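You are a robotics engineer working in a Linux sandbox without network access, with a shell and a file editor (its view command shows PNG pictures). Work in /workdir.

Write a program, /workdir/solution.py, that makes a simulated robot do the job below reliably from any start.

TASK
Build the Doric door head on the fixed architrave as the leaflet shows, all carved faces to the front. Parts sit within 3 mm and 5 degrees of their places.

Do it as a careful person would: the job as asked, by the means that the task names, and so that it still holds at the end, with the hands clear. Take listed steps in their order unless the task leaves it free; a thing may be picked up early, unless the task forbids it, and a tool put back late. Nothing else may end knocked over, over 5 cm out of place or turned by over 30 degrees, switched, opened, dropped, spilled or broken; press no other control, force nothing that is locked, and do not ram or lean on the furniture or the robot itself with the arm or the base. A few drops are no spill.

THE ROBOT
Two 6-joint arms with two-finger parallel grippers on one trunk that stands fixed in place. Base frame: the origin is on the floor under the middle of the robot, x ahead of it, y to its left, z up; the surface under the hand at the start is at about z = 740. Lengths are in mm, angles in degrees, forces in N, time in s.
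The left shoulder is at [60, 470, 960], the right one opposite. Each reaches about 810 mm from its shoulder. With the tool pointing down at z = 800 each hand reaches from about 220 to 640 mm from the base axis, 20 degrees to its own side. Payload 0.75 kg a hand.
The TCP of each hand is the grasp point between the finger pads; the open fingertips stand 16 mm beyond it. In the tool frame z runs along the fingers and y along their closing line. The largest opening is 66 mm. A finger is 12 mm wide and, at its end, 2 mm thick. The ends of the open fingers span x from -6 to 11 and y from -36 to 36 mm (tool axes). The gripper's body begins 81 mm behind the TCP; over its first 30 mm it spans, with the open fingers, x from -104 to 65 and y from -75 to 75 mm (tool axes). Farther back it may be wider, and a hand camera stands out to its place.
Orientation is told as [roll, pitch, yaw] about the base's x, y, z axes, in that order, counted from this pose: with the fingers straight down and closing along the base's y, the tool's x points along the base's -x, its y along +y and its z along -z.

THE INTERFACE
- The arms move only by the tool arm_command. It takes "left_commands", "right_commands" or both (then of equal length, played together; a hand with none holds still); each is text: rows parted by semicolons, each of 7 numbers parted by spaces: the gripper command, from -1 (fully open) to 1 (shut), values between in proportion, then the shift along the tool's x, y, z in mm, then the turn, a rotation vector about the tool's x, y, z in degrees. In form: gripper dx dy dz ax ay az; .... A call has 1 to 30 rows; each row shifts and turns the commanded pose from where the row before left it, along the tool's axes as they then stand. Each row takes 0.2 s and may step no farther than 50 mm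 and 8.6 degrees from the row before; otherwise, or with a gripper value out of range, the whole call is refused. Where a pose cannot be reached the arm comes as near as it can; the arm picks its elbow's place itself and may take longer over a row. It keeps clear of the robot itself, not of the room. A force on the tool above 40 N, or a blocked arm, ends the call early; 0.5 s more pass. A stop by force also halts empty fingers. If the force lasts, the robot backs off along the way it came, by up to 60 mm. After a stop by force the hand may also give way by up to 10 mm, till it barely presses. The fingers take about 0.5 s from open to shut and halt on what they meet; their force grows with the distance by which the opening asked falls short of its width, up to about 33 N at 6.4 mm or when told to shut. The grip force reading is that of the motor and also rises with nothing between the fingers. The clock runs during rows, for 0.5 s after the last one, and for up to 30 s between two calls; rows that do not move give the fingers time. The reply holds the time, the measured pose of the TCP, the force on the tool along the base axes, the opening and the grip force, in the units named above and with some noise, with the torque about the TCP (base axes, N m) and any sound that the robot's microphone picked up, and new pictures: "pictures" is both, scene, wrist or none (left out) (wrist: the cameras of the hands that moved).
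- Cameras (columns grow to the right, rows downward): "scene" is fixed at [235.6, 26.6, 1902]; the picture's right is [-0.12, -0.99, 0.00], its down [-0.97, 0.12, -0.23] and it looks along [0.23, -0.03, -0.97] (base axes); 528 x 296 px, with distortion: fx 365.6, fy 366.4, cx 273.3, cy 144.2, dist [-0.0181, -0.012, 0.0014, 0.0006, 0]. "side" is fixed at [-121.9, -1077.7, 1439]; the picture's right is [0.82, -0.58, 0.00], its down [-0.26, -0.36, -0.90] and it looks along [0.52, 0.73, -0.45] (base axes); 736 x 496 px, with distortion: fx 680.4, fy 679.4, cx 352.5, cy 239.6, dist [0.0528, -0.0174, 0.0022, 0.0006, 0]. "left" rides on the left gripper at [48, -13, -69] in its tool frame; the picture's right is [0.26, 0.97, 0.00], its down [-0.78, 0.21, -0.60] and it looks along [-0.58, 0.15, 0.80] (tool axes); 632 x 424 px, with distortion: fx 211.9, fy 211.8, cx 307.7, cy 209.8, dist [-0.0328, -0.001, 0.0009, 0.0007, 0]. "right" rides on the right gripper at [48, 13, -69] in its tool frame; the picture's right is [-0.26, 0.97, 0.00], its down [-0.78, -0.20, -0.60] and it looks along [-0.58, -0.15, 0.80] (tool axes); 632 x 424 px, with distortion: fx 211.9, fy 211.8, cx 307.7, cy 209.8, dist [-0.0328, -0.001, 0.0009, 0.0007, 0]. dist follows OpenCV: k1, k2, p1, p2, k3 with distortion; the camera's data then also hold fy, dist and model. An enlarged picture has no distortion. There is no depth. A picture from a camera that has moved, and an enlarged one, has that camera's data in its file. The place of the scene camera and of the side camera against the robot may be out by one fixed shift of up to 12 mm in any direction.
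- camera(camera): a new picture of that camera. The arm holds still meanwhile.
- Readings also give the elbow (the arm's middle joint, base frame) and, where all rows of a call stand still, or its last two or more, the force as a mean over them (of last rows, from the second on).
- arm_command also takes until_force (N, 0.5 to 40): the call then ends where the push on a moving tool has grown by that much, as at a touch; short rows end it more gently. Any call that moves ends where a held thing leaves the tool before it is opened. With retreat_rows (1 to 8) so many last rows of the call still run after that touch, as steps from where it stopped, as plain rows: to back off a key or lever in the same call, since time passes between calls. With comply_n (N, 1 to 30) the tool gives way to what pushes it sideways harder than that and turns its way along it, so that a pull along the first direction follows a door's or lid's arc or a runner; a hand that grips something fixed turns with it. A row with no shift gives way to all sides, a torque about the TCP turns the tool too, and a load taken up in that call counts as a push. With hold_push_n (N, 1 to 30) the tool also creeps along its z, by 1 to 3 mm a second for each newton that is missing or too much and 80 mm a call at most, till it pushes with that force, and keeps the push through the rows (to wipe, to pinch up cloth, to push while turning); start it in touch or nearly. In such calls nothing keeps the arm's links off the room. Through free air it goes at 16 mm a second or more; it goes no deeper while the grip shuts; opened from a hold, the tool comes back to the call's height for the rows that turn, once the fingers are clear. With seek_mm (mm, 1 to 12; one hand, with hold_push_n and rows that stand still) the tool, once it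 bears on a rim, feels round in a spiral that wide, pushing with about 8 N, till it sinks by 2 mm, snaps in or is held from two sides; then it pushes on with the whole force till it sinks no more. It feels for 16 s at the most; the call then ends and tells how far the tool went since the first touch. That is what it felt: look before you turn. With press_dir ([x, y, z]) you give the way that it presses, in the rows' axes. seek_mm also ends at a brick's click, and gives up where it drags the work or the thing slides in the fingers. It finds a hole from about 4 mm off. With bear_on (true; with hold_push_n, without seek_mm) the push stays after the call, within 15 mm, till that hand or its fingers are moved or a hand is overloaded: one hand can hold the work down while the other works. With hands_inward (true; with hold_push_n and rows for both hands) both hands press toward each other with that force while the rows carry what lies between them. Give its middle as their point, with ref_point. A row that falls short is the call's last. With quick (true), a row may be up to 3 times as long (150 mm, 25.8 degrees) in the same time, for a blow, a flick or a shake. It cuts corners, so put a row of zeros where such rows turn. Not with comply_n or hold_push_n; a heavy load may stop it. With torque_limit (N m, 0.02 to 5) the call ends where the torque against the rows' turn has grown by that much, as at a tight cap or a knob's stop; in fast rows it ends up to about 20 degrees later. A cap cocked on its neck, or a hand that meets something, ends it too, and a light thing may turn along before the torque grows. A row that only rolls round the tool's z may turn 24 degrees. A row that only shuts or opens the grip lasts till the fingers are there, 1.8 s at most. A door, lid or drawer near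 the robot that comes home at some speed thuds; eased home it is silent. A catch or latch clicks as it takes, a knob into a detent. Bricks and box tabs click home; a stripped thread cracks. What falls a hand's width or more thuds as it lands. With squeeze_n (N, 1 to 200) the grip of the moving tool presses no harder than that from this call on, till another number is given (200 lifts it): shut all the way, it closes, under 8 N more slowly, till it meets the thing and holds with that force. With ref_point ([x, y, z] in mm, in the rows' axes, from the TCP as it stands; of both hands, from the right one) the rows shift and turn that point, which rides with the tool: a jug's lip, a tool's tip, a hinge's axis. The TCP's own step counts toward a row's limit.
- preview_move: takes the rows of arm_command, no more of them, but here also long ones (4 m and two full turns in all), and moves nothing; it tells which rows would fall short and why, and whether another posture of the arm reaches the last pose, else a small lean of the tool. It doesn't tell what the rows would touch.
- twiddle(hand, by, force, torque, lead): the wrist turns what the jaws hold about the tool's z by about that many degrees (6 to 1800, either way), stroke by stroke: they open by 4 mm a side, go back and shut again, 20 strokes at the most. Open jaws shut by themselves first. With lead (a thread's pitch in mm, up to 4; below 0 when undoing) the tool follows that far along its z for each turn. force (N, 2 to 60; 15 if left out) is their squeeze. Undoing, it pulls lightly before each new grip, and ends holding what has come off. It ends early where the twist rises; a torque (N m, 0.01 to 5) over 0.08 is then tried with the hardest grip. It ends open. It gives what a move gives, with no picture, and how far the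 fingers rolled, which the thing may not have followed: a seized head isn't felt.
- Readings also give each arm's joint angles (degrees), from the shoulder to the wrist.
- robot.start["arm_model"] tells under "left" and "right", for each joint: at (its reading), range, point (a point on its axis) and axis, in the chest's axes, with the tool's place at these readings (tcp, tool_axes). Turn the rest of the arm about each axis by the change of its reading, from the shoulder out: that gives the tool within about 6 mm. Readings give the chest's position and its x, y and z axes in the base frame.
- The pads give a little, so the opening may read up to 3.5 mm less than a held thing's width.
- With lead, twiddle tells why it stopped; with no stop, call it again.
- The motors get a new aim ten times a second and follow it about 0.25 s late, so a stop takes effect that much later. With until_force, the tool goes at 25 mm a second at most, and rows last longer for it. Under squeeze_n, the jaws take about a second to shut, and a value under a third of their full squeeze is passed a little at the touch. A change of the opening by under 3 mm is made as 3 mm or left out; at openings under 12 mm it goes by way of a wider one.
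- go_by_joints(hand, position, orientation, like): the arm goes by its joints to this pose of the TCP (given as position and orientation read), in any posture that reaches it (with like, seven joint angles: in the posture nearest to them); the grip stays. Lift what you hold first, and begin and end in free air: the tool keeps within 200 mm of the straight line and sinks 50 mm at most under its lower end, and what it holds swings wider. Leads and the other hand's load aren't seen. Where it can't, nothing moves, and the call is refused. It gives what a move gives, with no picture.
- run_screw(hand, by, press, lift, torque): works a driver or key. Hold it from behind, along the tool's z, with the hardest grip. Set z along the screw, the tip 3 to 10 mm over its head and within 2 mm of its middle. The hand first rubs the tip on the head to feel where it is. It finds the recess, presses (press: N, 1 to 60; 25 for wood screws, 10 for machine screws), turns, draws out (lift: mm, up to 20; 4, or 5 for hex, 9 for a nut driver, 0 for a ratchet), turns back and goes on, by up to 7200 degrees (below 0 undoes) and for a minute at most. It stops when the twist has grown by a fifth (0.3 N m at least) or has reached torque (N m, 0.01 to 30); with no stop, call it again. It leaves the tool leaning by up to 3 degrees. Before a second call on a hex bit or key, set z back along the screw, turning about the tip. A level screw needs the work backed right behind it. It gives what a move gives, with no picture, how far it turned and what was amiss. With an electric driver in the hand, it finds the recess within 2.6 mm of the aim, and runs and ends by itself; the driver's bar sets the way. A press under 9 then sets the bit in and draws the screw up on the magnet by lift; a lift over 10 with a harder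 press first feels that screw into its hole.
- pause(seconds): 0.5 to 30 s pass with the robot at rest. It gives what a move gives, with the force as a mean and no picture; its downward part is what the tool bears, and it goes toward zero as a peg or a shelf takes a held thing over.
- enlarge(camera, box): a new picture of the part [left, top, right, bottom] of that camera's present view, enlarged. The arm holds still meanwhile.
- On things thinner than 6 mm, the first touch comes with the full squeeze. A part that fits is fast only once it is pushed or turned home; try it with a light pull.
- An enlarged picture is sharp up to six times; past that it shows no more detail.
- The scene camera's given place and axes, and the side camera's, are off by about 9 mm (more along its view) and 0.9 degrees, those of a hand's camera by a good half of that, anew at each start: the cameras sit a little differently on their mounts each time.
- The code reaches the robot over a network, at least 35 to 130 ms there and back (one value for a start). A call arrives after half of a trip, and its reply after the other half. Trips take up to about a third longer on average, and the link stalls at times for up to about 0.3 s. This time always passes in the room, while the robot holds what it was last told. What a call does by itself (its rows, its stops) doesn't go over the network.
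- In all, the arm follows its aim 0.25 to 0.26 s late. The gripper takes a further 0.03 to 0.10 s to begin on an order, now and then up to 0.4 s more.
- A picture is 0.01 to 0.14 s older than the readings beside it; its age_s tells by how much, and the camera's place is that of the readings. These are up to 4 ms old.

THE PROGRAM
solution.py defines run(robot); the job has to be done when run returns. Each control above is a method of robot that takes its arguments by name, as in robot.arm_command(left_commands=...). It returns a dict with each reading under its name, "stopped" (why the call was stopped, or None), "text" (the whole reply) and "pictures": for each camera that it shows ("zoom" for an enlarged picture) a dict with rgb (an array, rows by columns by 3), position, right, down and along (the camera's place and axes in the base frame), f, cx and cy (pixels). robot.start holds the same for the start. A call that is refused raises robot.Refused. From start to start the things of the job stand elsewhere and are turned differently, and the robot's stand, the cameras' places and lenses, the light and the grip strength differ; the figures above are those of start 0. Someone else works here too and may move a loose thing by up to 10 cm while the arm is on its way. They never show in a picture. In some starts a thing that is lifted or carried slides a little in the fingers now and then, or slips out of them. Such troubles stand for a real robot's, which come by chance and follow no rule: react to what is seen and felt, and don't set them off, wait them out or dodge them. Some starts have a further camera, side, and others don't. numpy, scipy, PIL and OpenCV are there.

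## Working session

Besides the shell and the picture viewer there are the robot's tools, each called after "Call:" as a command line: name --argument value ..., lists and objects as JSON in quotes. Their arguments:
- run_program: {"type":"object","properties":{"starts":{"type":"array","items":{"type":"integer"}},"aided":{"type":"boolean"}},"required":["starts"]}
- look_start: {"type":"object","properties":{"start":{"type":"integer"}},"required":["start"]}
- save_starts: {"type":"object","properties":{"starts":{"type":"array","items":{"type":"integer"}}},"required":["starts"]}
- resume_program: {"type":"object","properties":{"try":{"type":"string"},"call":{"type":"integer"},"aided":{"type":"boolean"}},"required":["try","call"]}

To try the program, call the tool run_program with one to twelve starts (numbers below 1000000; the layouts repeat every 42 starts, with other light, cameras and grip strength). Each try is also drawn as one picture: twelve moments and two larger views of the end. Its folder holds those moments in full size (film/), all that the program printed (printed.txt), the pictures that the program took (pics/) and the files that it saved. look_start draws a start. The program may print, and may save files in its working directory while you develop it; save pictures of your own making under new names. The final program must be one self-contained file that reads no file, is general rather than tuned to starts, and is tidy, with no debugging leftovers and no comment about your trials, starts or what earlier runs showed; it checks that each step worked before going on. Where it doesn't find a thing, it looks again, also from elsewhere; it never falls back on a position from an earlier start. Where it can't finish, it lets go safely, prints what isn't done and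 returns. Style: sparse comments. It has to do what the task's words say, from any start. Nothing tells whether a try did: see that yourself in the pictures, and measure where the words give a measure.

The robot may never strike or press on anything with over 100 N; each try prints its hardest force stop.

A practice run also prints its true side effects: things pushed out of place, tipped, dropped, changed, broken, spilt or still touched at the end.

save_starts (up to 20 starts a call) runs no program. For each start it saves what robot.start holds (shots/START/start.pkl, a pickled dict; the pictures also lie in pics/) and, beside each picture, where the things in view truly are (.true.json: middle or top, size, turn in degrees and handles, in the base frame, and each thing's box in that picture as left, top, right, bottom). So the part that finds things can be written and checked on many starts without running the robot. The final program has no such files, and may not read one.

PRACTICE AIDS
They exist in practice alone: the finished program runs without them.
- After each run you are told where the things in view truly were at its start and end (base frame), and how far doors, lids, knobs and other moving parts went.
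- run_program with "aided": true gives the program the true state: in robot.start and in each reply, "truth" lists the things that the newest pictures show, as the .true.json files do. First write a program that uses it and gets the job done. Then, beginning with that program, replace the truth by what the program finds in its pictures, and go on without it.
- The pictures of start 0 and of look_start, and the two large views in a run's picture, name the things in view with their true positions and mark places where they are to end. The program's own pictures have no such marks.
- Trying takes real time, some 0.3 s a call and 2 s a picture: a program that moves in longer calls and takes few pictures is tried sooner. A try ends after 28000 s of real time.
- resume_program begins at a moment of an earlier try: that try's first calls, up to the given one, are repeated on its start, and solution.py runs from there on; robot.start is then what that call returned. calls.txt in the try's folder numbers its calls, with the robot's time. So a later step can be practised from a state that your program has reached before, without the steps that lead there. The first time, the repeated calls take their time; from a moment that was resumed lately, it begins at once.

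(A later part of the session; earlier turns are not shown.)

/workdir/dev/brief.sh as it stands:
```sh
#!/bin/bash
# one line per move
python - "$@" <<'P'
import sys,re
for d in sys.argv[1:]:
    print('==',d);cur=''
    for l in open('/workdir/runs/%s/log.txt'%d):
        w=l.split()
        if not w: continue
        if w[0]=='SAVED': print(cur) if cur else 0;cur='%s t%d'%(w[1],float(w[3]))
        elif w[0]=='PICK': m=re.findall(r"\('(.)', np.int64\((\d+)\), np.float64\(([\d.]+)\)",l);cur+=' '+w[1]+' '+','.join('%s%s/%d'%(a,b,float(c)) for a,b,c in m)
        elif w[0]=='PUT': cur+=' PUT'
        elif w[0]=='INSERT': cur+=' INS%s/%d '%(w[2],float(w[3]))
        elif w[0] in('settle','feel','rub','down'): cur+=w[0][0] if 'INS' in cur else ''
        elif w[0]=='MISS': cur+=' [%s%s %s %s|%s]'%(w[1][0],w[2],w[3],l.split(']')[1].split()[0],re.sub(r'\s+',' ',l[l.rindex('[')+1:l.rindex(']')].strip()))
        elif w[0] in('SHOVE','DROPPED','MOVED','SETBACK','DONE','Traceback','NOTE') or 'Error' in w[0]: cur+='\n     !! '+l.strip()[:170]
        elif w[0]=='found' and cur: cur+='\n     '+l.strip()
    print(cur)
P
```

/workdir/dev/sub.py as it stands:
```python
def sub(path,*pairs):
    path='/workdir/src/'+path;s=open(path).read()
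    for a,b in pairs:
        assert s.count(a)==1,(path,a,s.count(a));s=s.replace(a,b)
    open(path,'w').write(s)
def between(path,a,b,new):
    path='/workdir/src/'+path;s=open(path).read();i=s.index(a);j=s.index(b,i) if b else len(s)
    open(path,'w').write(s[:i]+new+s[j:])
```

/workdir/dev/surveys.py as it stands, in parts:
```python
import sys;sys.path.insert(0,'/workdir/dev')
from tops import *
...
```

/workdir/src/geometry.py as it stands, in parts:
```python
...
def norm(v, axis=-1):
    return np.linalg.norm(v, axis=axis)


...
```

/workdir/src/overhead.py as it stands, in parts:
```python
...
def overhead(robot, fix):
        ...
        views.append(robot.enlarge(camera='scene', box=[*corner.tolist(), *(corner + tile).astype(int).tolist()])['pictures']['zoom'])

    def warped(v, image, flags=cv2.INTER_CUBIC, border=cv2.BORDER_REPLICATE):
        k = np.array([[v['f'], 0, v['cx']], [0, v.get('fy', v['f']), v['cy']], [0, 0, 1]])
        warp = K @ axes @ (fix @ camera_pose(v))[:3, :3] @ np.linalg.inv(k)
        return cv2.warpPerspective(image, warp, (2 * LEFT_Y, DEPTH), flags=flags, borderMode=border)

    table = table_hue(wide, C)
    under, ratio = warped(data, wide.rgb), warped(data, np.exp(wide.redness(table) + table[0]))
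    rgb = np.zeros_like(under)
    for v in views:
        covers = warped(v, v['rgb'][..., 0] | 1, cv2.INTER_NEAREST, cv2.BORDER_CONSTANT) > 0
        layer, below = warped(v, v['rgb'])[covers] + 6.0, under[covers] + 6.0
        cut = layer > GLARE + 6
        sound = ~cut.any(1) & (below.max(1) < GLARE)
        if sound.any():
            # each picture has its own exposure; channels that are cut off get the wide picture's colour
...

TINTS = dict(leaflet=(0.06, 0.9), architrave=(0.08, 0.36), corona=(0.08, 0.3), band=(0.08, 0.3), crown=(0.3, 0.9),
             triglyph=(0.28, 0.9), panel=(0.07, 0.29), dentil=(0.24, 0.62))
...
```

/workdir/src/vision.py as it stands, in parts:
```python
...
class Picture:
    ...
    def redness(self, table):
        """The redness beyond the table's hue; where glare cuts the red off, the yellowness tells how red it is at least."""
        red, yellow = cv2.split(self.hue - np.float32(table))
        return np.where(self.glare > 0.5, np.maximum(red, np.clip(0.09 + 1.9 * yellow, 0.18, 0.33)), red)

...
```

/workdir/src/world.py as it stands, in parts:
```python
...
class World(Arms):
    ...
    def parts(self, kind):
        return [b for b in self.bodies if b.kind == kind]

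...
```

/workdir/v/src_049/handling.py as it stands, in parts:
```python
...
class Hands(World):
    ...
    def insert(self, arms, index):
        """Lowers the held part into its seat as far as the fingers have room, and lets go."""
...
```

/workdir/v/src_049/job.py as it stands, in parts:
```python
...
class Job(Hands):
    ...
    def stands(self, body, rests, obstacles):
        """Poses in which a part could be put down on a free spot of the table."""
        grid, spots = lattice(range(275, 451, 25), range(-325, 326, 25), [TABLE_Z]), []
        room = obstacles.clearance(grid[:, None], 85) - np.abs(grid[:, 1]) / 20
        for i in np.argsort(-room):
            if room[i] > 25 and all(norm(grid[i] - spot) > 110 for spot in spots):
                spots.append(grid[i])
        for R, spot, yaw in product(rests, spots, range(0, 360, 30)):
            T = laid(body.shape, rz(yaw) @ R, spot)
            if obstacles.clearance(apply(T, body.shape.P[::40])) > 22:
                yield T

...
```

View /workdir/v/b.png

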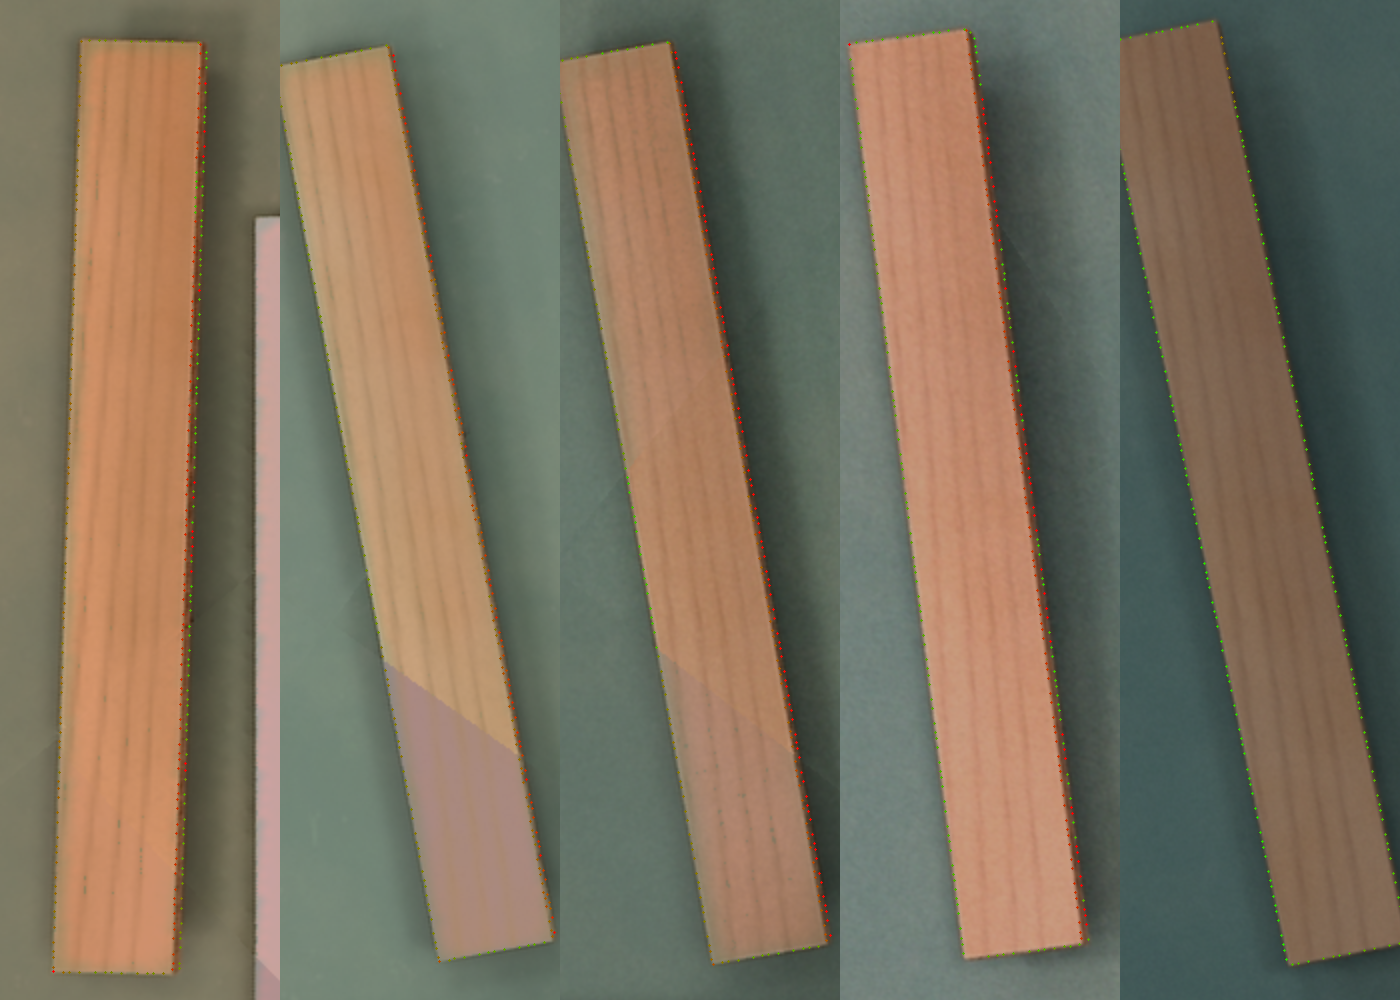

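```bash
cd /workdir && python - <<'E'
import sys;sys.path.insert(0,'/workdir/dev')
from sub import *
sub('overhead.py',
("warped(data, np.exp(wide.redness(table) + table[0]))","warped(data, np.exp(cv2.dilate(wide.redness(table), np.ones((3, 3))) + table[0]))"),
("crown=(0.3, 0.9)","crown=(0.27, 0.9)"))
E
export OMP_NUM_THREADS=1 OPENBLAS_NUM_THREADS=1; GAIN=1.12 python dev/surveys.py '056_start14[48]' 049_start59 049_start52 2>&1 | cut -c1-200; python dev/surveys.py '056_*' '049_*' '048_*' 2>&1 | cut -c1-200
```

```text
049_start52 True [-0.  0.  3.] lea53/53 arc68/71 cor74/76 ban69/72 cro36/37 tri32/30 pan61/55 den28/28 [44, 54] [-4, 8]
049_start59 True [  8. -21.  10.] lea59/60 arc46/56 cor70/74 ban61/72 cro36/42 tri32/38 pan52/56 den27/28 [27, 47] [2, 10]
056_start144 True [ 7. -1.  1.] lea53/54 arc53/61 cor68/73 ban61/72 cro31/38 tri35/39 pan47/48 den28/30 [45, 57] [0, 10]
056_start148 True [  3. -14.   8.] lea46/46 arc55/57 cor72/77 ban63/66 cro48/51 tri41/43 pan46/50 den34/33 [60, 69] [0, -1]
048_start42 True [-2.  2.  2.] lea42/44 arc37/55 cor56/75 ban44/67 cro36/39 tri32/40 pan49/56 den25/28 [40, 60] [-1, 7]
048_start43 True [-18.  -1.   3.] lea38/37 arc32/56 cor44/76 ban42/65 cro59/60 tri39/41 pan44/59 den31/28 [47, 45] [0, 11]
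048_start44 True [-2. -8.  4.] lea39/39 arc50/54 cor64/62 ban72/72 cro70/75 tri32/35 pan50/53 den27/24 [37, 23] [-1, 10]
048_start45 True [-5.  0.  2.] lea54/55 arc69/71 cor66/73 ban69/73 cro28/40 tri40/40 pan62/57 den26/22 [42, 58] [0, 11]
048_start46 True [-22.   5.   2.] lea35/36 arc54/61 cor74/80 ban59/69 cro54/71 tri41/43 pan61/62 den31/32 [42, 46] [1, 3]
048_start47 True [-20. -11.   5.] lea38/37 arc46/59 cor66/75 ban57/68 cro42/43 tri39/41 pan53/57 den28/31 [40, 55] [1, -9]
048_start48 True [17.  3.  1.] lea62/60 arc44/61 cor56/72 ban56/68 cro63/69 tri42/43 pan46/57 den30/28 [36, 44] [0, 0]
048_start49 True [-8. -3.  3.] lea37/37 arc50/57 cor65/69 ban57/66 cro41/43 tri39/40 pan53/56 den28/27 [38, 68] [1, -4]
048_start50 True [-12. -10.   2.] lea41/41 arc62/61 cor74/77 ban61/67 cro38/41 tri44/44 pan61/60 den31/33 [38, 60] [2, 4]
048_start51 True [-11.  -7.   6.] lea40/41 arc47/53 cor67/68 ban57/65 cro40/40 tri33/36 pan50/54 den24/28 [38, 64] [2, 0]
049_start52 True [-0.  1.  2.] lea53/53 arc68/71 cor75/77 ban70/72 cro42/43 tri38/36 pan59/56 den28/28 [39, 54] [-4, 8]
049_start53 True [-2. -8.  2.] lea35/35 arc47/49 cor80/80 ban65/66 cro52/52 tri39/39 pan57/57 den34/34 [42, 51] [0, -4]
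049_start54 True [ 1. -7.  5.] lea39/38 arc57/61 cor76/76 ban68/69 cro47/47 tri48/51 pan57/61 den33/36 [44, 61] [-2, 4]
049_start55 True [-4. -3.  7.] lea48/47 arc52/55 cor72/75 ban66/66 cro67/68 tri34/34 pan54/54 den24/23 [39, 41] [1, 5]
049_start56 True [11.  1.  3.] lea50/50 arc48/64 cor76/85 ban61/73 cro67/81 tri34/40 pan51/57 den21/23 [34, 7] [-1, -4]
049_start58 True [-7. 23.  2.] lea48/49 arc51/55 cor71/73 ban59/65 cro57/62 tri38/38 pan59/59 den26/26 [37, 44] [-3, 10]
049_start59 True [  9. -21.  10.] lea59/60 arc47/56 cor72/76 ban61/73 cro37/44 tri35/41 pan52/56 den27/28 [36, 47] [2, 10]
049_start60 True [3. 3. 4.] lea36/36 arc49/56 cor47/52 ban56/61 cro71/78 tri36/43 pan55/59 den27/28 [46, 20] [1, 10]
049_start61 True [-6. -1.  2.] lea39/39 arc60/60 cor74/76 ban66/69 cro52/53 tri40/41 pan51/52 den31/32 [38, 68] [0, -12]
049_start91 True [-6.  2.  5.] lea32/33 arc52/56 cor51/49 ban67/68 cro64/72 tri40/44 pan56/56 den28/32 [42, 41] [0, -4]
056_start104 True [-4.  1.  3.] lea37/38 arc54/57 cor71/75 ban57/67 cro38/41 tri39/41 pan46/46 den32/33 [44, 70] [0, 8]
056_start110 True [-8. -7.  4.] lea36/36 arc54/56 cor70/75 ban59/65 cro42/53 tri38/37 pan56/56 den34/35 [43, 75] [2, -3]
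056_start127 True [-4.  5.  3.] lea42/42 arc51/59 cor63/74 ban56/66 cro66/71 tri41/42 pan56/57 den27/28 [35, 42] [0, 11]
056_start144 True [ 7. -1.  1.] lea53/54 arc54/62 cor68/73 ban60/71 cro32/38 tri34/38 pan50/52 den31/30 [41, 57] [0, 10]
056_start146 True [9. 2. 4.] lea43/45 arc47/64 cor71/76 ban56/71 cro43/45 tri28/36 pan51/59 den26/26 [40, 51] [1, 8]
056_start148 True [  2. -15.   8.] lea46/47 arc55/56 cor72/77 ban63/66 cro49/50 tri41/43 pan48/50 den35/34 [50, 68] [0, -1]
056_start149 True [ 1. -8.  2.] lea36/36 arc55/59 cor77/79 ban67/69 cro43/42 tri42/44 pan61/63 den30/33 [43, 61] [0, -13]
056_start153 True [-14.  19.   4.] lea36/36 arc55/59 cor43/42 ban49/56 cro69/73 tri40/42 pan57/57 den28/30 [37, 31] [0, 6]
056_start197 True [12.  4.  9.] lea50/53 arc41/64 cor64/72 ban50/66 cro48/69 tri26/36 pan56/60 den28/28 [34, 41] [4, 5]
056_start229 True [ -3. -14.  11.] lea38/38 arc52/54 cor65/67 ban59/62 cro39/42 tri38/39 pan44/45 den28/30 [47, 70] [-2, -13]
```

```bash
cd /workdir && python - <<'E'
import sys;sys.path.insert(0,'/workdir/dev')
from sub import *
sub('job.py',
("""        for i in np.argsort(-room):
            if room[i] > 25 and all(norm(grid[i] - spot) > 110 for spot in spots):""",
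"""        last_seen = [T[:3, 3] for kind, T in self.lost.items() if len(self.parts(kind)) < COUNTS[kind]]
        for i in np.argsort(-room):
            if room[i] > 25 and all(norm(grid[i] - spot) > 110 for spot in spots + last_seen):"""))
E
python dev/build.py && python -m pyflakes solution.py 2>&1 | head; bash dev/drv.sh ",limit=8"; sed -n 1,62p src/overhead.py
```

```text
2238 lines
python3.13: No module named pyflakes
from arms import *


# ---------------------------------------------------------------- the view from above

FAR_X, LEFT_Y, DEPTH = 1040, 700, 900


def table_hue(pic, C):
    uv = pic.project(apply(inv(C), lattice(range(240, 800, 20), range(-500, 500, 20), [TABLE_Z])))
    hues = sample(pic.hue, uv[None])[0][pic.inside(uv)]
    return np.median(hues[hues[:, 0] < np.percentile(hues[:, 0], 70)], 0)


def overhead(robot, fix):
    """Enlarged scene pictures, stitched into a view straight down with one pixel to the millimetre."""
    data = robot.camera(camera='scene')['pictures']['scene']
    wide = Picture(data)
    C = fix @ wide.given
    x, y, height = C[:3, 3] - TABLE_Z * UP
    axes = np.array([[0, -1, 0], [-1, 0, 0], [0, 0, -1.0]])
    K = np.array([[height, 0, LEFT_Y - y], [0, height, FAR_X - x], [0, 0, 1]])
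    spots = lattice(range(200, 961, 20), range(-580, 581, 20), (TABLE_Z, TABLE_Z + 80))
    uv = wide.project(apply(inv(C), spots))
    uv = uv[wide.inside(uv, 0)]
    tile, first = wide.size / 4, uv.min(0)
    views = [data]
    for cell in np.unique((uv - first) // (0.93 * tile), axis=0):
        corner = np.clip(first + 0.93 * tile * cell - 2, 0, wide.size - tile).astype(int)
        views.append(robot.enlarge(camera='scene', box=[*corner.tolist(), *(corner + tile).astype(int).tolist()])['pictures']['zoom'])

    def warped(v, image, flags=cv2.INTER_CUBIC, border=cv2.BORDER_REPLICATE):
        k = np.array([[v['f'], 0, v['cx']], [0, v.get('fy', v['f']), v['cy']], [0, 0, 1]])
        warp = K @ axes @ (fix @ camera_pose(v))[:3, :3] @ np.linalg.inv(k)
        return cv2.warpPerspective(image, warp, (2 * LEFT_Y, DEPTH), flags=flags, borderMode=border)

    table = table_hue(wide, C)
    under, ratio = warped(data, wide.rgb), warped(data, np.exp(cv2.dilate(wide.redness(table), np.ones((3, 3))) + table[0]))
    rgb = np.zeros_like(under)
    for v in views:
        covers = warped(v, v['rgb'][..., 0] | 1, cv2.INTER_NEAREST, cv2.BORDER_CONSTANT) > 0
        layer, below = warped(v, v['rgb'])[covers] + 6.0, under[covers] + 6.0
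        cut = layer > GLARE + 6
        sound = ~cut.any(1) & (below.max(1) < GLARE)
        if sound.any():
            # each picture has its own exposure; channels that are cut off get the wide picture's colour
            layer *= np.median(below[sound][::20] / layer[sound][::20], 0)
            least = np.c_[layer[:, 1] * ratio[covers], layer[:, 0] / ratio[covers], layer[:, 2]]
            rgb[covers] = np.clip(0.75 * np.maximum(layer, least * cut) - 6, 1, 255)
    return Picture(dict(rgb=rgb, f=height, cx=K[0, 2], cy=K[1, 2], position=C[:3, 3], right=axes[0], down=axes[1], along=axes[2]))


TINTS = dict(leaflet=(0.06, 0.9), architrave=(0.08, 0.36), corona=(0.08, 0.3), band=(0.08, 0.3), crown=(0.27, 0.9),
             triglyph=(0.28, 0.9), panel=(0.07, 0.29), dentil=(0.24, 0.62))
LYING = spread((15, 15, 0.2), (0.2, 0.2, 15))


def halved(image):
    return cv2.resize(image, None, fx=0.5, fy=0.5, interpolation=cv2.INTER_AREA)


def laid(shape, R, spot):
```

Call:
run_program --starts '[59,148,197,144,153,104,110,212]'

```text
start 59: the program ran to its end; ended at 1225 s after 765 calls; force stops 1, the hardest at 40 N; side effects: none; picture: runs/057_start59/film.png
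truly, at the start (base frame, mm): grooved triglyph middle [450.0, -318.0, 779.0], turned -102.0 degrees; grooved triglyph middle [363.0, -426.0, 779.0], turned -108.0 degrees; grooved triglyph middle [563.0, -319.0, 779.0], turned -83.0 degrees; grooved triglyph middle [550.0, -461.0, 779.0], turned -115.0 degrees; rosette panel middle [645.0, -230.0, 773.0], turned -118.0 degrees; rosette panel middle [634.0, -372.0, 773.0], turned -92.0 degrees; rosette panel middle [693.0, -393.0, 773.0], turned -100.0 degrees; slotted dentil band middle [731.0, 250.0, 762.0], turned -6.0 degrees; dovetailed dentil middle [335.0, 67.0, 751.0], turned -71.0 degrees; dovetailed dentil middle [493.0, 132.0, 751.0], turned -123.0 degrees; dovetailed dentil middle [501.0, 6.0, 751.0], turned -115.0 degrees; dovetailed dentil middle [402.0, -23.0, 751.0], turned -104.0 degrees; dovetailed dentil middle [512.0, -81.0, 751.0], turned -103.0 degrees; dovetailed dentil middle [427.0, -93.0, 751.0], turned -64.0 degrees; dovetailed dentil middle [511.0, -192.0, 751.0], turned -124.0 degrees; dovetailed dentil middle [376.0, -204.0, 751.0], turned -83.0 degrees
truly, at the end (base frame, mm): grooved triglyph middle [570.0, -77.0, 837.0], turned -90.0 degrees; grooved triglyph middle [570.0, 37.0, 837.0], turned -90.0 degrees; grooved triglyph middle [570.0, -191.0, 837.0], turned -90.0 degrees; grooved triglyph middle [570.0, 151.0, 837.0], turned -90.0 degrees; rosette panel middle [570.0, -20.0, 831.0], turned -90.0 degrees; rosette panel middle [571.0, -134.0, 831.0], turned -90.0 degrees; rosette panel middle [570.0, 94.0, 831.0], turned -90.0 degrees; slotted dentil band middle [569.0, -19.0, 886.0], turned -90.0 degrees; dovetailed dentil middle [543.0, 106.0, 888.0], turned -90.0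 degrees; dovetailed dentil middle [543.0, 156.0, 888.0], turned -90.0 degrees; dovetailed dentil middle [543.0, 56.0, 888.0], turned -90.0 degrees; dovetailed dentil middle [543.0, -94.0, 888.0], turned -90.0 degrees; dovetailed dentil middle [543.0, -44.0, 888.0], turned -90.0 degrees; dovetailed dentil middle [543.0, -144.0, 888.0], turned -90.0 degrees; dovetailed dentil middle [543.0, 6.0, 888.0], turned -90.0 degrees; dovetailed dentil middle [543.0, -194.0, 888.0], turned -90.0 degrees
Setback: a move was stopped: stopped in row 3 (left hand): the force on the tool passed its limit at 40 N (the readings are from after the stop); the commanded pose is now the measured one
The door head is built.

start 148: the program ran to its end; ended at 1162 s after 765 calls; force stops 0; side effects: none; picture: runs/057_start148/film.png
truly, at the start (base frame, mm): grooved triglyph middle [383.0, -246.0, 779.0], turned -54.0 degrees; grooved triglyph middle [429.0, -414.0, 779.0], turned -129.0 degrees; grooved triglyph middle [473.0, -300.0, 779.0], turned -70.0 degrees; grooved triglyph middle [509.0, -467.0, 779.0], turned -82.0 degrees; rosette panel middle [607.0, -320.0, 773.0], turned -93.0 degrees; rosette panel middle [644.0, -436.0, 773.0], turned -101.0 degrees; rosette panel middle [667.0, -274.0, 773.0], turned -92.0 degrees; slotted dentil band middle [733.0, 238.0, 762.0], turned 1.0 degrees; dovetailed dentil middle [385.0, 192.0, 751.0], turned -90.0 degrees; dovetailed dentil middle [379.0, 78.0, 751.0], turned -83.0 degrees; dovetailed dentil middle [431.0, 92.0, 751.0], turned -66.0 degrees; dovetailed dentil middle [404.0, -49.0, 751.0], turned -112.0 degrees; dovetailed dentil middle [496.0, 47.0, 751.0], turned -109.0 degrees; dovetailed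 dentil middle [487.0, -7.0, 751.0], turned -107.0 degrees; dovetailed dentil middle [457.0, -108.0, 751.0], turned -66.0 degrees; dovetailed dentil middle [488.0, -228.0, 751.0], turned -59.0 degrees
truly, at the end (base frame, mm): grooved triglyph middle [570.0, 37.0, 837.0], turned -90.0 degrees; grooved triglyph middle [570.0, -77.0, 837.0], turned -90.0 degrees; grooved triglyph middle [570.0, -191.0, 837.0], turned -90.0 degrees; grooved triglyph middle [570.0, 151.0, 837.0], turned -90.0 degrees; rosette panel middle [570.0, -134.0, 831.0], turned -90.0 degrees; rosette panel middle [571.0, -20.0, 831.0], turned -90.0 degrees; rosette panel middle [570.0, 94.0, 831.0], turned -90.0 degrees; slotted dentil band middle [569.0, -19.0, 886.0], turned -90.0 degrees; dovetailed dentil middle [543.0, 156.0, 888.0], turned -90.0 degrees; dovetailed dentil middle [543.0, -44.0, 888.0], turned -90.0 degrees; dovetailed dentil middle [543.0, 106.0, 888.0], turned -90.0 degrees; dovetailed dentil middle [543.0, -94.0, 888.0], turned -90.0 degrees; dovetailed dentil middle [543.0, 56.0, 888.0], turned -90.0 degrees; dovetailed dentil middle [543.0, 6.0, 888.0], turned -90.0 degrees; dovetailed dentil middle [543.0, -144.0, 888.0], turned -90.0 degrees; dovetailed dentil middle [543.0, -194.0, 888.0], turned -90.0 degrees
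Setback: a part has been moved
The door head is built.

start 197: the program ran to its end; ended at 1176 s after 752 calls; force stops 0; side effects: none; picture: runs/057_start197/film.png
truly, at the start (base frame, mm): grooved triglyph middle [430.0, -303.0, 779.0], turned -53.0 degrees; grooved triglyph middle [440.0, -422.0, 779.0], turned -64.0 degrees; grooved triglyph middle [590.0, -287.0, 779.0], turned -96.0 degrees; grooved triglyph middle [524.0, -399.0, 779.0], turned -84.0 degrees; rosette panel middle [669.0, -272.0, 773.0], turned -61.0 degrees; rosette panel middle [614.0, -414.0, 773.0], turned -73.0 degrees; rosette panel middle [708.0, -399.0, 773.0], turned -58.0 degrees; slotted dentil band middle [691.0, 226.0, 762.0], turned -2.0 degrees; dovetailed dentil middle [417.0, 197.0, 751.0], turned -124.0 degrees; dovetailed dentil middle [352.0, 42.0, 751.0], turned -92.0 degrees; dovetailed dentil middle [402.0, 0.0, 751.0], turned -80.0 degrees; dovetailed dentil middle [497.0, 75.0, 751.0], turned -113.0 degrees; dovetailed dentil middle [462.0, -16.0, 751.0], turned -75.0 degrees; dovetailed dentil middle [427.0, -93.0, 751.0], turned -62.0 degrees; dovetailed dentil middle [365.0, -88.0, 751.0], turned -89.0 degrees; dovetailed dentil middle [350.0, -137.0, 751.0], turned -125.0 degrees
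truly, at the end (base frame, mm): grooved triglyph middle [570.0, -191.0, 837.0], turned -90.0 degrees; grooved triglyph middle [570.0, 151.0, 837.0], turned -90.0 degrees; grooved triglyph middle [570.0, -77.0, 837.0], turned -90.0 degrees; grooved triglyph middle [570.0, 37.0, 837.0], turned -90.0 degrees; rosette panel middle [570.0, -134.0, 831.0], turned -90.0 degrees; rosette panel middle [570.0, -20.0, 831.0], turned -90.0 degrees; rosette panel middle [570.0, 95.0, 831.0], turned -90.0 degrees; slotted dentil band middle [568.0, -19.0, 886.0], turned -90.0 degrees; dovetailed dentil middle [543.0, 156.0, 888.0], turned -90.0 degrees; dovetailed dentil middle [543.0, -94.0, 888.0], turned -90.0 degrees; dovetailed dentil middle [543.0, 106.0, 888.0], turned -90.0 degrees; dovetailed dentil middle [543.0, 56.0, 888.0], turned -90.0 degrees; dovetailed dentil middle [543.0, -44.0, 888.0], turned -90.0 degrees; dovetailed dentil middle [543.0, -144.0, 888.0], turned -90.0 degrees; dovetailed dentil middle [543.0, -194.0, 888.0], turned -90.0 degrees; dovetailed dentil middle [543.0, 6.0, 888.0], turned -90.0 degrees
Setback: a move was stopped: stopped in row 7 (right hand): the held thing left the tool; the commanded pose is now the measured one
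The door head is built.

start 144: the program ran to its end; ended at 1194 s after 805 calls; force stops 0; side effects: none; picture: runs/057_start144/film.png
truly, at the start (base frame, mm): grooved triglyph middle [373.0, -311.0, 779.0], turned -56.0 degrees; grooved triglyph middle [442.0, -413.0, 779.0], turned -65.0 degrees; grooved triglyph middle [543.0, -308.0, 779.0], turned -128.0 degrees; grooved triglyph middle [517.0, -433.0, 779.0], turned -103.0 degrees; rosette panel middle [717.0, -220.0, 773.0], turned -88.0 degrees; rosette panel middle [627.0, -320.0, 773.0], turned -72.0 degrees; rosette panel middle [723.0, -375.0, 773.0], turned -91.0 degrees; slotted dentil band middle [578.0, 265.0, 762.0], turned -1.0 degrees; dovetailed dentil middle [368.0, 112.0, 751.0], turned -123.0 degrees; dovetailed dentil middle [494.0, 145.0, 751.0], turned -90.0 degrees; dovetailed dentil middle [472.0, 72.0, 751.0], turned -88.0 degrees; dovetailed dentil middle [515.0, -10.0, 751.0], turned -80.0 degrees; dovetailed dentil middle [452.0, -12.0, 751.0], turned -72.0 degrees; dovetailed dentil middle [500.0, -99.0, 751.0], turned -100.0 degrees; dovetailed dentil middle [431.0, -121.0, 751.0], turned -116.0 degrees; dovetailed dentil middle [375.0, -177.0, 751.0], turned -90.0 degrees
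truly, at the end (base frame, mm): grooved triglyph middle [570.0, 37.0, 837.0], turned -90.0 degrees; grooved triglyph middle [570.0, 151.0, 837.0], turned -90.0 degrees; grooved triglyph middle [570.0, -77.0, 837.0], turned -90.0 degrees; grooved triglyph middle [570.0, -191.0, 837.0], turned -90.0 degrees; rosette panel middle [571.0, 94.0, 831.0], turned -90.0 degrees; rosette panel middle [571.0, -134.0, 831.0], turned -90.0 degrees; rosette panel middle [571.0, -20.0, 831.0], turned -90.0 degrees; slotted dentil band middle [569.0, -19.0, 886.0], turned -90.0 degrees; dovetailed dentil middle [543.0, 156.0, 888.0], turned -90.0 degrees; dovetailed dentil middle [543.0, 56.0, 888.0], turned -90.0 degrees; dovetailed dentil middle [543.0, 106.0, 888.0], turned -90.0 degrees; dovetailed dentil middle [543.0, 6.0, 888.0], turned -90.0 degrees; dovetailed dentil middle [543.0, -194.0, 888.0], turned -90.0 degrees; dovetailed dentil middle [543.0, -44.0, 888.0], turned -90.0 degrees; dovetailed dentil middle [543.0, -94.0, 888.0], turned -90.0 degrees; dovetailed dentil middle [543.0, -144.0, 888.0], turned -90.0 degrees
Setback: a move was stopped: stopped in row 5 (left hand): the held thing left the tool; the commanded pose is now the measured one
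The door head is built.

start 153: the program ran to its end; ended at 438 s after 271 calls; force stops 0; side effects: head metope1 is still touched; picture: runs/057_start153/film.png
truly, at the start (base frame, mm): grooved triglyph middle [326.0, -206.0, 779.0], turned -56.0 degrees; grooved triglyph middle [357.0, -357.0, 779.0], turned -108.0 degrees; grooved triglyph middle [500.0, -311.0, 779.0], turned -128.0 degrees; grooved triglyph middle [510.0, -449.0, 779.0], turned -57.0 degrees; rosette panel middle [610.0, -327.0, 773.0], turned -91.0 degrees; rosette panel middle [621.0, -448.0, 773.0], turned -92.0 degrees; rosette panel middle [705.0, -401.0, 773.0], turned -103.0 degrees; slotted dentil band middle [718.0, 225.0, 762.0], turned -3.0 degrees; dovetailed dentil middle [366.0, 171.0, 751.0], turned -89.0 degrees; dovetailed dentil middle [385.0, 111.0, 751.0], turned -106.0 degrees; dovetailed dentil middle [383.0, 33.0, 751.0], turned -96.0 degrees; dovetailed dentil middle [402.0, -45.0, 751.0], turned -76.0 degrees; dovetailed dentil middle [490.0, -57.0, 751.0], turned -108.0 degrees; dovetailed dentil middle [507.0, -155.0, 751.0], turned -51.0 degrees; dovetailed dentil middle [404.0, -174.0, 751.0], turned -74.0 degrees; dovetailed dentil middle [451.0, -117.0, 751.0], turned -71.0 degrees
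truly, at the end (base frame, mm): grooved triglyph middle [570.0, 151.0, 837.0], turned -90.0 degrees; grooved triglyph middle [570.0, 37.0, 837.0], turned -90.0 degrees; grooved triglyph middle [570.0, -77.0, 837.0], turned -90.0 degrees; grooved triglyph middle [570.0, -191.0, 837.0], turned -90.0 degrees; rosette panel middle [571.0, -135.0, 831.0], turned -90.0 degrees; rosette panel middle [583.0, -62.0, 1077.0], turned -91.0 degrees; rosette panel middle [705.0, -401.0, 773.0], turned -103.0 degrees; slotted dentil band middle [718.0, 225.0, 762.0], turned -3.0 degrees; dovetailed dentil middle [366.0, 171.0, 751.0], turned -89.0 degrees; dovetailed dentil middle [385.0, 111.0, 751.0], turned -106.0 degrees; dovetailed dentil middle [383.0, 33.0, 751.0], turned -96.0 degrees; dovetailed dentil middle [402.0, -45.0, 751.0], turned -76.0 degrees; dovetailed dentil middle [490.0, -57.0, 751.0], turned -108.0 degrees; dovetailed dentil middle [465.0, -169.0, 751.0], turned -29.0 degrees; dovetailed dentil middle [404.0, -174.0, 751.0], turned -74.0 degrees; dovetailed dentil middle [451.0, -117.0, 751.0], turned -71.0 degrees
Setback: the panel cannot be seated as it is held
Setback: there is no place for the panel
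Setback: there is no place for the panel
Setback: there is no place for the panel
Setback: there is no place for the panel
Setback: there is no place for the panel
Setback: there is no place for the panel

start 104: the program ran to its end; ended at 1157 s after 709 calls; force stops 0; side effects: none; picture: runs/057_start104/film.png
truly, at the start (base frame, mm): grooved triglyph middle [447.0, -291.0, 779.0], turned -94.0 degrees; grooved triglyph middle [411.0, -395.0, 779.0], turned -129.0 degrees; grooved triglyph middle [561.0, -325.0, 779.0], turned -75.0 degrees; grooved triglyph middle [555.0, -408.0, 779.0], turned -75.0 degrees; rosette panel middle [653.0, -246.0, 773.0], turned -80.0 degrees; rosette panel middle [625.0, -392.0, 773.0], turned -95.0 degrees; rosette panel middle [717.0, -324.0, 773.0], turned -80.0 degrees; slotted dentil band middle [595.0, 267.0, 762.0], turned 2.0 degrees; dovetailed dentil middle [493.0, 194.0, 751.0], turned -82.0 degrees; dovetailed dentil middle [366.0, 54.0, 751.0], turned -115.0 degrees; dovetailed dentil middle [489.0, 143.0, 751.0], turned -78.0 degrees; dovetailed dentil middle [398.0, -24.0, 751.0], turned -108.0 degrees; dovetailed dentil middle [489.0, -34.0, 751.0], turned -90.0 degrees; dovetailed dentil middle [396.0, -110.0, 751.0], turned -73.0 degrees; dovetailed dentil middle [459.0, -105.0, 751.0], turned -123.0 degrees; dovetailed dentil middle [501.0, -221.0, 751.0], turned -78.0 degrees
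truly, at the end (base frame, mm): grooved triglyph middle [570.0, -191.0, 837.0], turned -90.0 degrees; grooved triglyph middle [570.0, -77.0, 837.0], turned -90.0 degrees; grooved triglyph middle [570.0, 37.0, 837.0], turned -90.0 degrees; grooved triglyph middle [570.0, 151.0, 837.0], turned -90.0 degrees; rosette panel middle [570.0, -134.0, 831.0], turned -90.0 degrees; rosette panel middle [571.0, -21.0, 831.0], turned -90.0 degrees; rosette panel middle [571.0, 94.0, 831.0], turned -90.0 degrees; slotted dentil band middle [569.0, -20.0, 886.0], turned -90.0 degrees; dovetailed dentil middle [543.0, 105.0, 888.0], turned -90.0 degrees; dovetailed dentil middle [543.0, 155.0, 888.0], turned -90.0 degrees; dovetailed dentil middle [543.0, 55.0, 888.0], turned -90.0 degrees; dovetailed dentil middle [543.0, -95.0, 888.0], turned -90.0 degrees; dovetailed dentil middle [543.0, -45.0, 888.0], turned -90.0 degrees; dovetailed dentil middle [543.0, -195.0, 888.0], turned -90.0 degrees; dovetailed dentil middle [543.0, -145.0, 888.0], turned -90.0 degrees; dovetailed dentil middle [543.0, 5.0, 888.0], turned -90.0 degrees
The door head is built.

start 110: the program ran to its end; ended at 1284 s after 836 calls; force stops 0; side effects: none; picture: runs/057_start110/film.png
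truly, at the start (base frame, mm): grooved triglyph middle [399.0, -277.0, 779.0], turned -75.0 degrees; grooved triglyph middle [413.0, -355.0, 779.0], turned -126.0 degrees; grooved triglyph middle [549.0, -306.0, 779.0], turned -102.0 degrees; grooved triglyph middle [500.0, -455.0, 779.0], turned -109.0 degrees; rosette panel middle [662.0, -255.0, 773.0], turned -68.0 degrees; rosette panel middle [626.0, -469.0, 773.0], turned -84.0 degrees; rosette panel middle [690.0, -370.0, 773.0], turned -61.0 degrees; slotted dentil band middle [707.0, 234.0, 762.0], turned 0.0 degrees; dovetailed dentil middle [456.0, 201.0, 751.0], turned -106.0 degrees; dovetailed dentil middle [406.0, 118.0, 751.0], turned -90.0 degrees; dovetailed dentil middle [415.0, 67.0, 751.0], turned -121.0 degrees; dovetailed dentil middle [404.0, 5.0, 751.0], turned -59.0 degrees; dovetailed dentil middle [475.0, -5.0, 751.0], turned -122.0 degrees; dovetailed dentil middle [445.0, -92.0, 751.0], turned -70.0 degrees; dovetailed dentil middle [411.0, -144.0, 751.0], turned -64.0 degrees; dovetailed dentil middle [457.0, -196.0, 751.0], turned -104.0 degrees
truly, at the end (base frame, mm): grooved triglyph middle [570.0, 151.0, 837.0], turned -90.0 degrees; grooved triglyph middle [570.0, 37.0, 837.0], turned -90.0 degrees; grooved triglyph middle [570.0, -77.0, 837.0], turned -90.0 degrees; grooved triglyph middle [570.0, -191.0, 837.0], turned -90.0 degrees; rosette panel middle [570.0, 94.0, 831.0], turned -90.0 degrees; rosette panel middle [570.0, -19.0, 831.0], turned -90.0 degrees; rosette panel middle [570.0, -134.0, 831.0], turned -90.0 degrees; slotted dentil band middle [569.0, -20.0, 886.0], turned -90.0 degrees; dovetailed dentil middle [543.0, 155.0, 888.0], turned -90.0 degrees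; dovetailed dentil middle [543.0, 5.0, 888.0], turned -90.0 degrees; dovetailed dentil middle [543.0, 105.0, 888.0], turned -90.0 degrees; dovetailed dentil middle [543.0, -95.0, 888.0], turned -90.0 degrees; dovetailed dentil middle [543.0, 55.0, 888.0], turned -90.0 degrees; dovetailed dentil middle [543.0, -195.0, 888.0], turned -90.0 degrees; dovetailed dentil middle [543.0, -145.0, 888.0], turned -90.0 degrees; dovetailed dentil middle [543.0, -45.0, 888.0], turned -90.0 degrees
Setback: the panel is not where it was
Setback: a move was stopped: stopped in row 30 (left hand): the held thing left the tool; the commanded pose is now the measured one
The door head is built.

start 212: the program ran to its end; ended at 1181 s after 757 calls; force stops 0; side effects: none; picture: runs/057_start212/film.png
truly, at the start (base frame, mm): grooved triglyph middle [333.0, -329.0, 779.0], turned -104.0 degrees; grooved triglyph middle [352.0, -435.0, 779.0], turned -135.0 degrees; grooved triglyph middle [480.0, -410.0, 779.0], turned -90.0 degrees; grooved triglyph middle [560.0, -448.0, 779.0], turned -118.0 degrees; rosette panel middle [651.0, -304.0, 773.0], turned -74.0 degrees; rosette panel middle [641.0, -504.0, 773.0], turned -101.0 degrees; rosette panel middle [705.0, -433.0, 773.0], turned -102.0 degrees; slotted dentil band middle [633.0, 167.0, 762.0], turned -1.0 degrees; dovetailed dentil middle [360.0, 70.0, 751.0], turned -84.0 degrees; dovetailed dentil middle [379.0, -29.0, 751.0], turned -103.0 degrees; dovetailed dentil middle [390.0, -87.0, 751.0], turned -72.0 degrees; dovetailed dentil middle [478.0, -97.0, 751.0], turned -84.0 degrees; dovetailed dentil middle [505.0, -144.0, 751.0], turned -79.0 degrees; dovetailed dentil middle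 [487.0, -217.0, 751.0], turned -97.0 degrees; dovetailed dentil middle [383.0, -238.0, 751.0], turned -76.0 degrees; dovetailed dentil middle [567.0, -373.0, 751.0], turned -61.0 degrees
truly, at the end (base frame, mm): grooved triglyph middle [570.0, 51.0, 837.0], turned -90.0 degrees; grooved triglyph middle [570.0, -177.0, 837.0], turned -90.0 degrees; grooved triglyph middle [570.0, -291.0, 837.0], turned -90.0 degrees; grooved triglyph middle [570.0, -63.0, 837.0], turned -90.0 degrees; rosette panel middle [570.0, -234.0, 831.0], turned -90.0 degrees; rosette panel middle [570.0, -120.0, 831.0], turned -90.0 degrees; rosette panel middle [571.0, -6.0, 831.0], turned -90.0 degrees; slotted dentil band middle [569.0, -119.0, 886.0], turned -90.0 degrees; dovetailed dentil middle [543.0, 56.0, 888.0], turned -90.0 degrees; dovetailed dentil middle [543.0, 6.0, 888.0], turned -90.0 degrees; dovetailed dentil middle [543.0, -144.0, 888.0], turned -90.0 degrees; dovetailed dentil middle [543.0, -94.0, 888.0], turned -90.0 degrees; dovetailed dentil middle [543.0, -44.0, 888.0], turned -90.0 degrees; dovetailed dentil middle [543.0, -194.0, 888.0], turned -90.0 degrees; dovetailed dentil middle [543.0, -294.0, 888.0], turned -90.0 degrees; dovetailed dentil middle [543.0, -244.0, 888.0], turned -90.0 degrees
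Setback: a move was stopped: stopped in row 11 (right hand): the held thing left the tool; the commanded pose is now the measured one
The door head is built.
```

```bash
cd /workdir && ls runs | tail -12 && cat dev/b.sh && bash dev/b.sh 057_start153 | tail -80
```

```text
056_start149
056_start153
056_start197
056_start229
057_start104
057_start110
057_start144
057_start148
057_start153
057_start197
057_start212
057_start59
#!/bin/bash
bash /workdir/dev/brief.sh "$@" | sed -E 's/s{3,}/S/g; s/f{3,}/F/g; s/ t[0-9]+ / /; s/-0\. /0 /g; s/ 0\. / 0 /g' | cut -c1-230
== 057_start153
48 dentil r35/28 PUT
63 triglyph r5/52 INS3/0 Sffd [t3 0.49 0.49|0.2 0.1 -0.1 0.1 0 0.1]
91 triglyph r7/52 INS2/0 SFd [t2 0.49 0.5|0.1 0 0. 0 -0.2 0.1]
124 triglyph l366/40 INS0/0 SFd [t0 0.42 0.41|-0.4 0.2 0.5 -0.3 0 0.1]
155 triglyph r289/40 PUT
172 triglyph l9/52 INS1/0 SFd [t1 0.49 0.49|0.2 -0.3 0 0. 0 -0.1]
204 panel r229/33 INS2/20 SFd [p2 0.5 0.55|-0.2 0.3 0.8 1. -0.1 0.2]
236 panel r237/33 INS1/44 S
     !! SETBACK 257 the panel cannot be seated as it is held
     !! SETBACK 259 there is no place for the panel
     !! SETBACK 261 there is no place for the panel
     !! SETBACK 263 there is no place for the panel
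     !! SETBACK 265 there is no place for the panel
     !! SETBACK 267 there is no place for the panel
     !! SETBACK 269 there is no place for the panel
     !! SETBACK 271 there is no place for the panel
     !! DONE stopped
271 t438
```

```bash
cd /workdir && wc -l src/* && cat src/job.py
```

```text
      0 src/__pycache__
    196 src/arms.py
    148 src/geometry.py
    364 src/handling.py
      5 src/header.txt
    399 src/job.py
      7 src/notes.py
    179 src/overhead.py
    248 src/planning.py
    215 src/shapes.py
    234 src/vision.py
    295 src/world.py
   2290 totalwc: src/__pycache__: Is a directory
```

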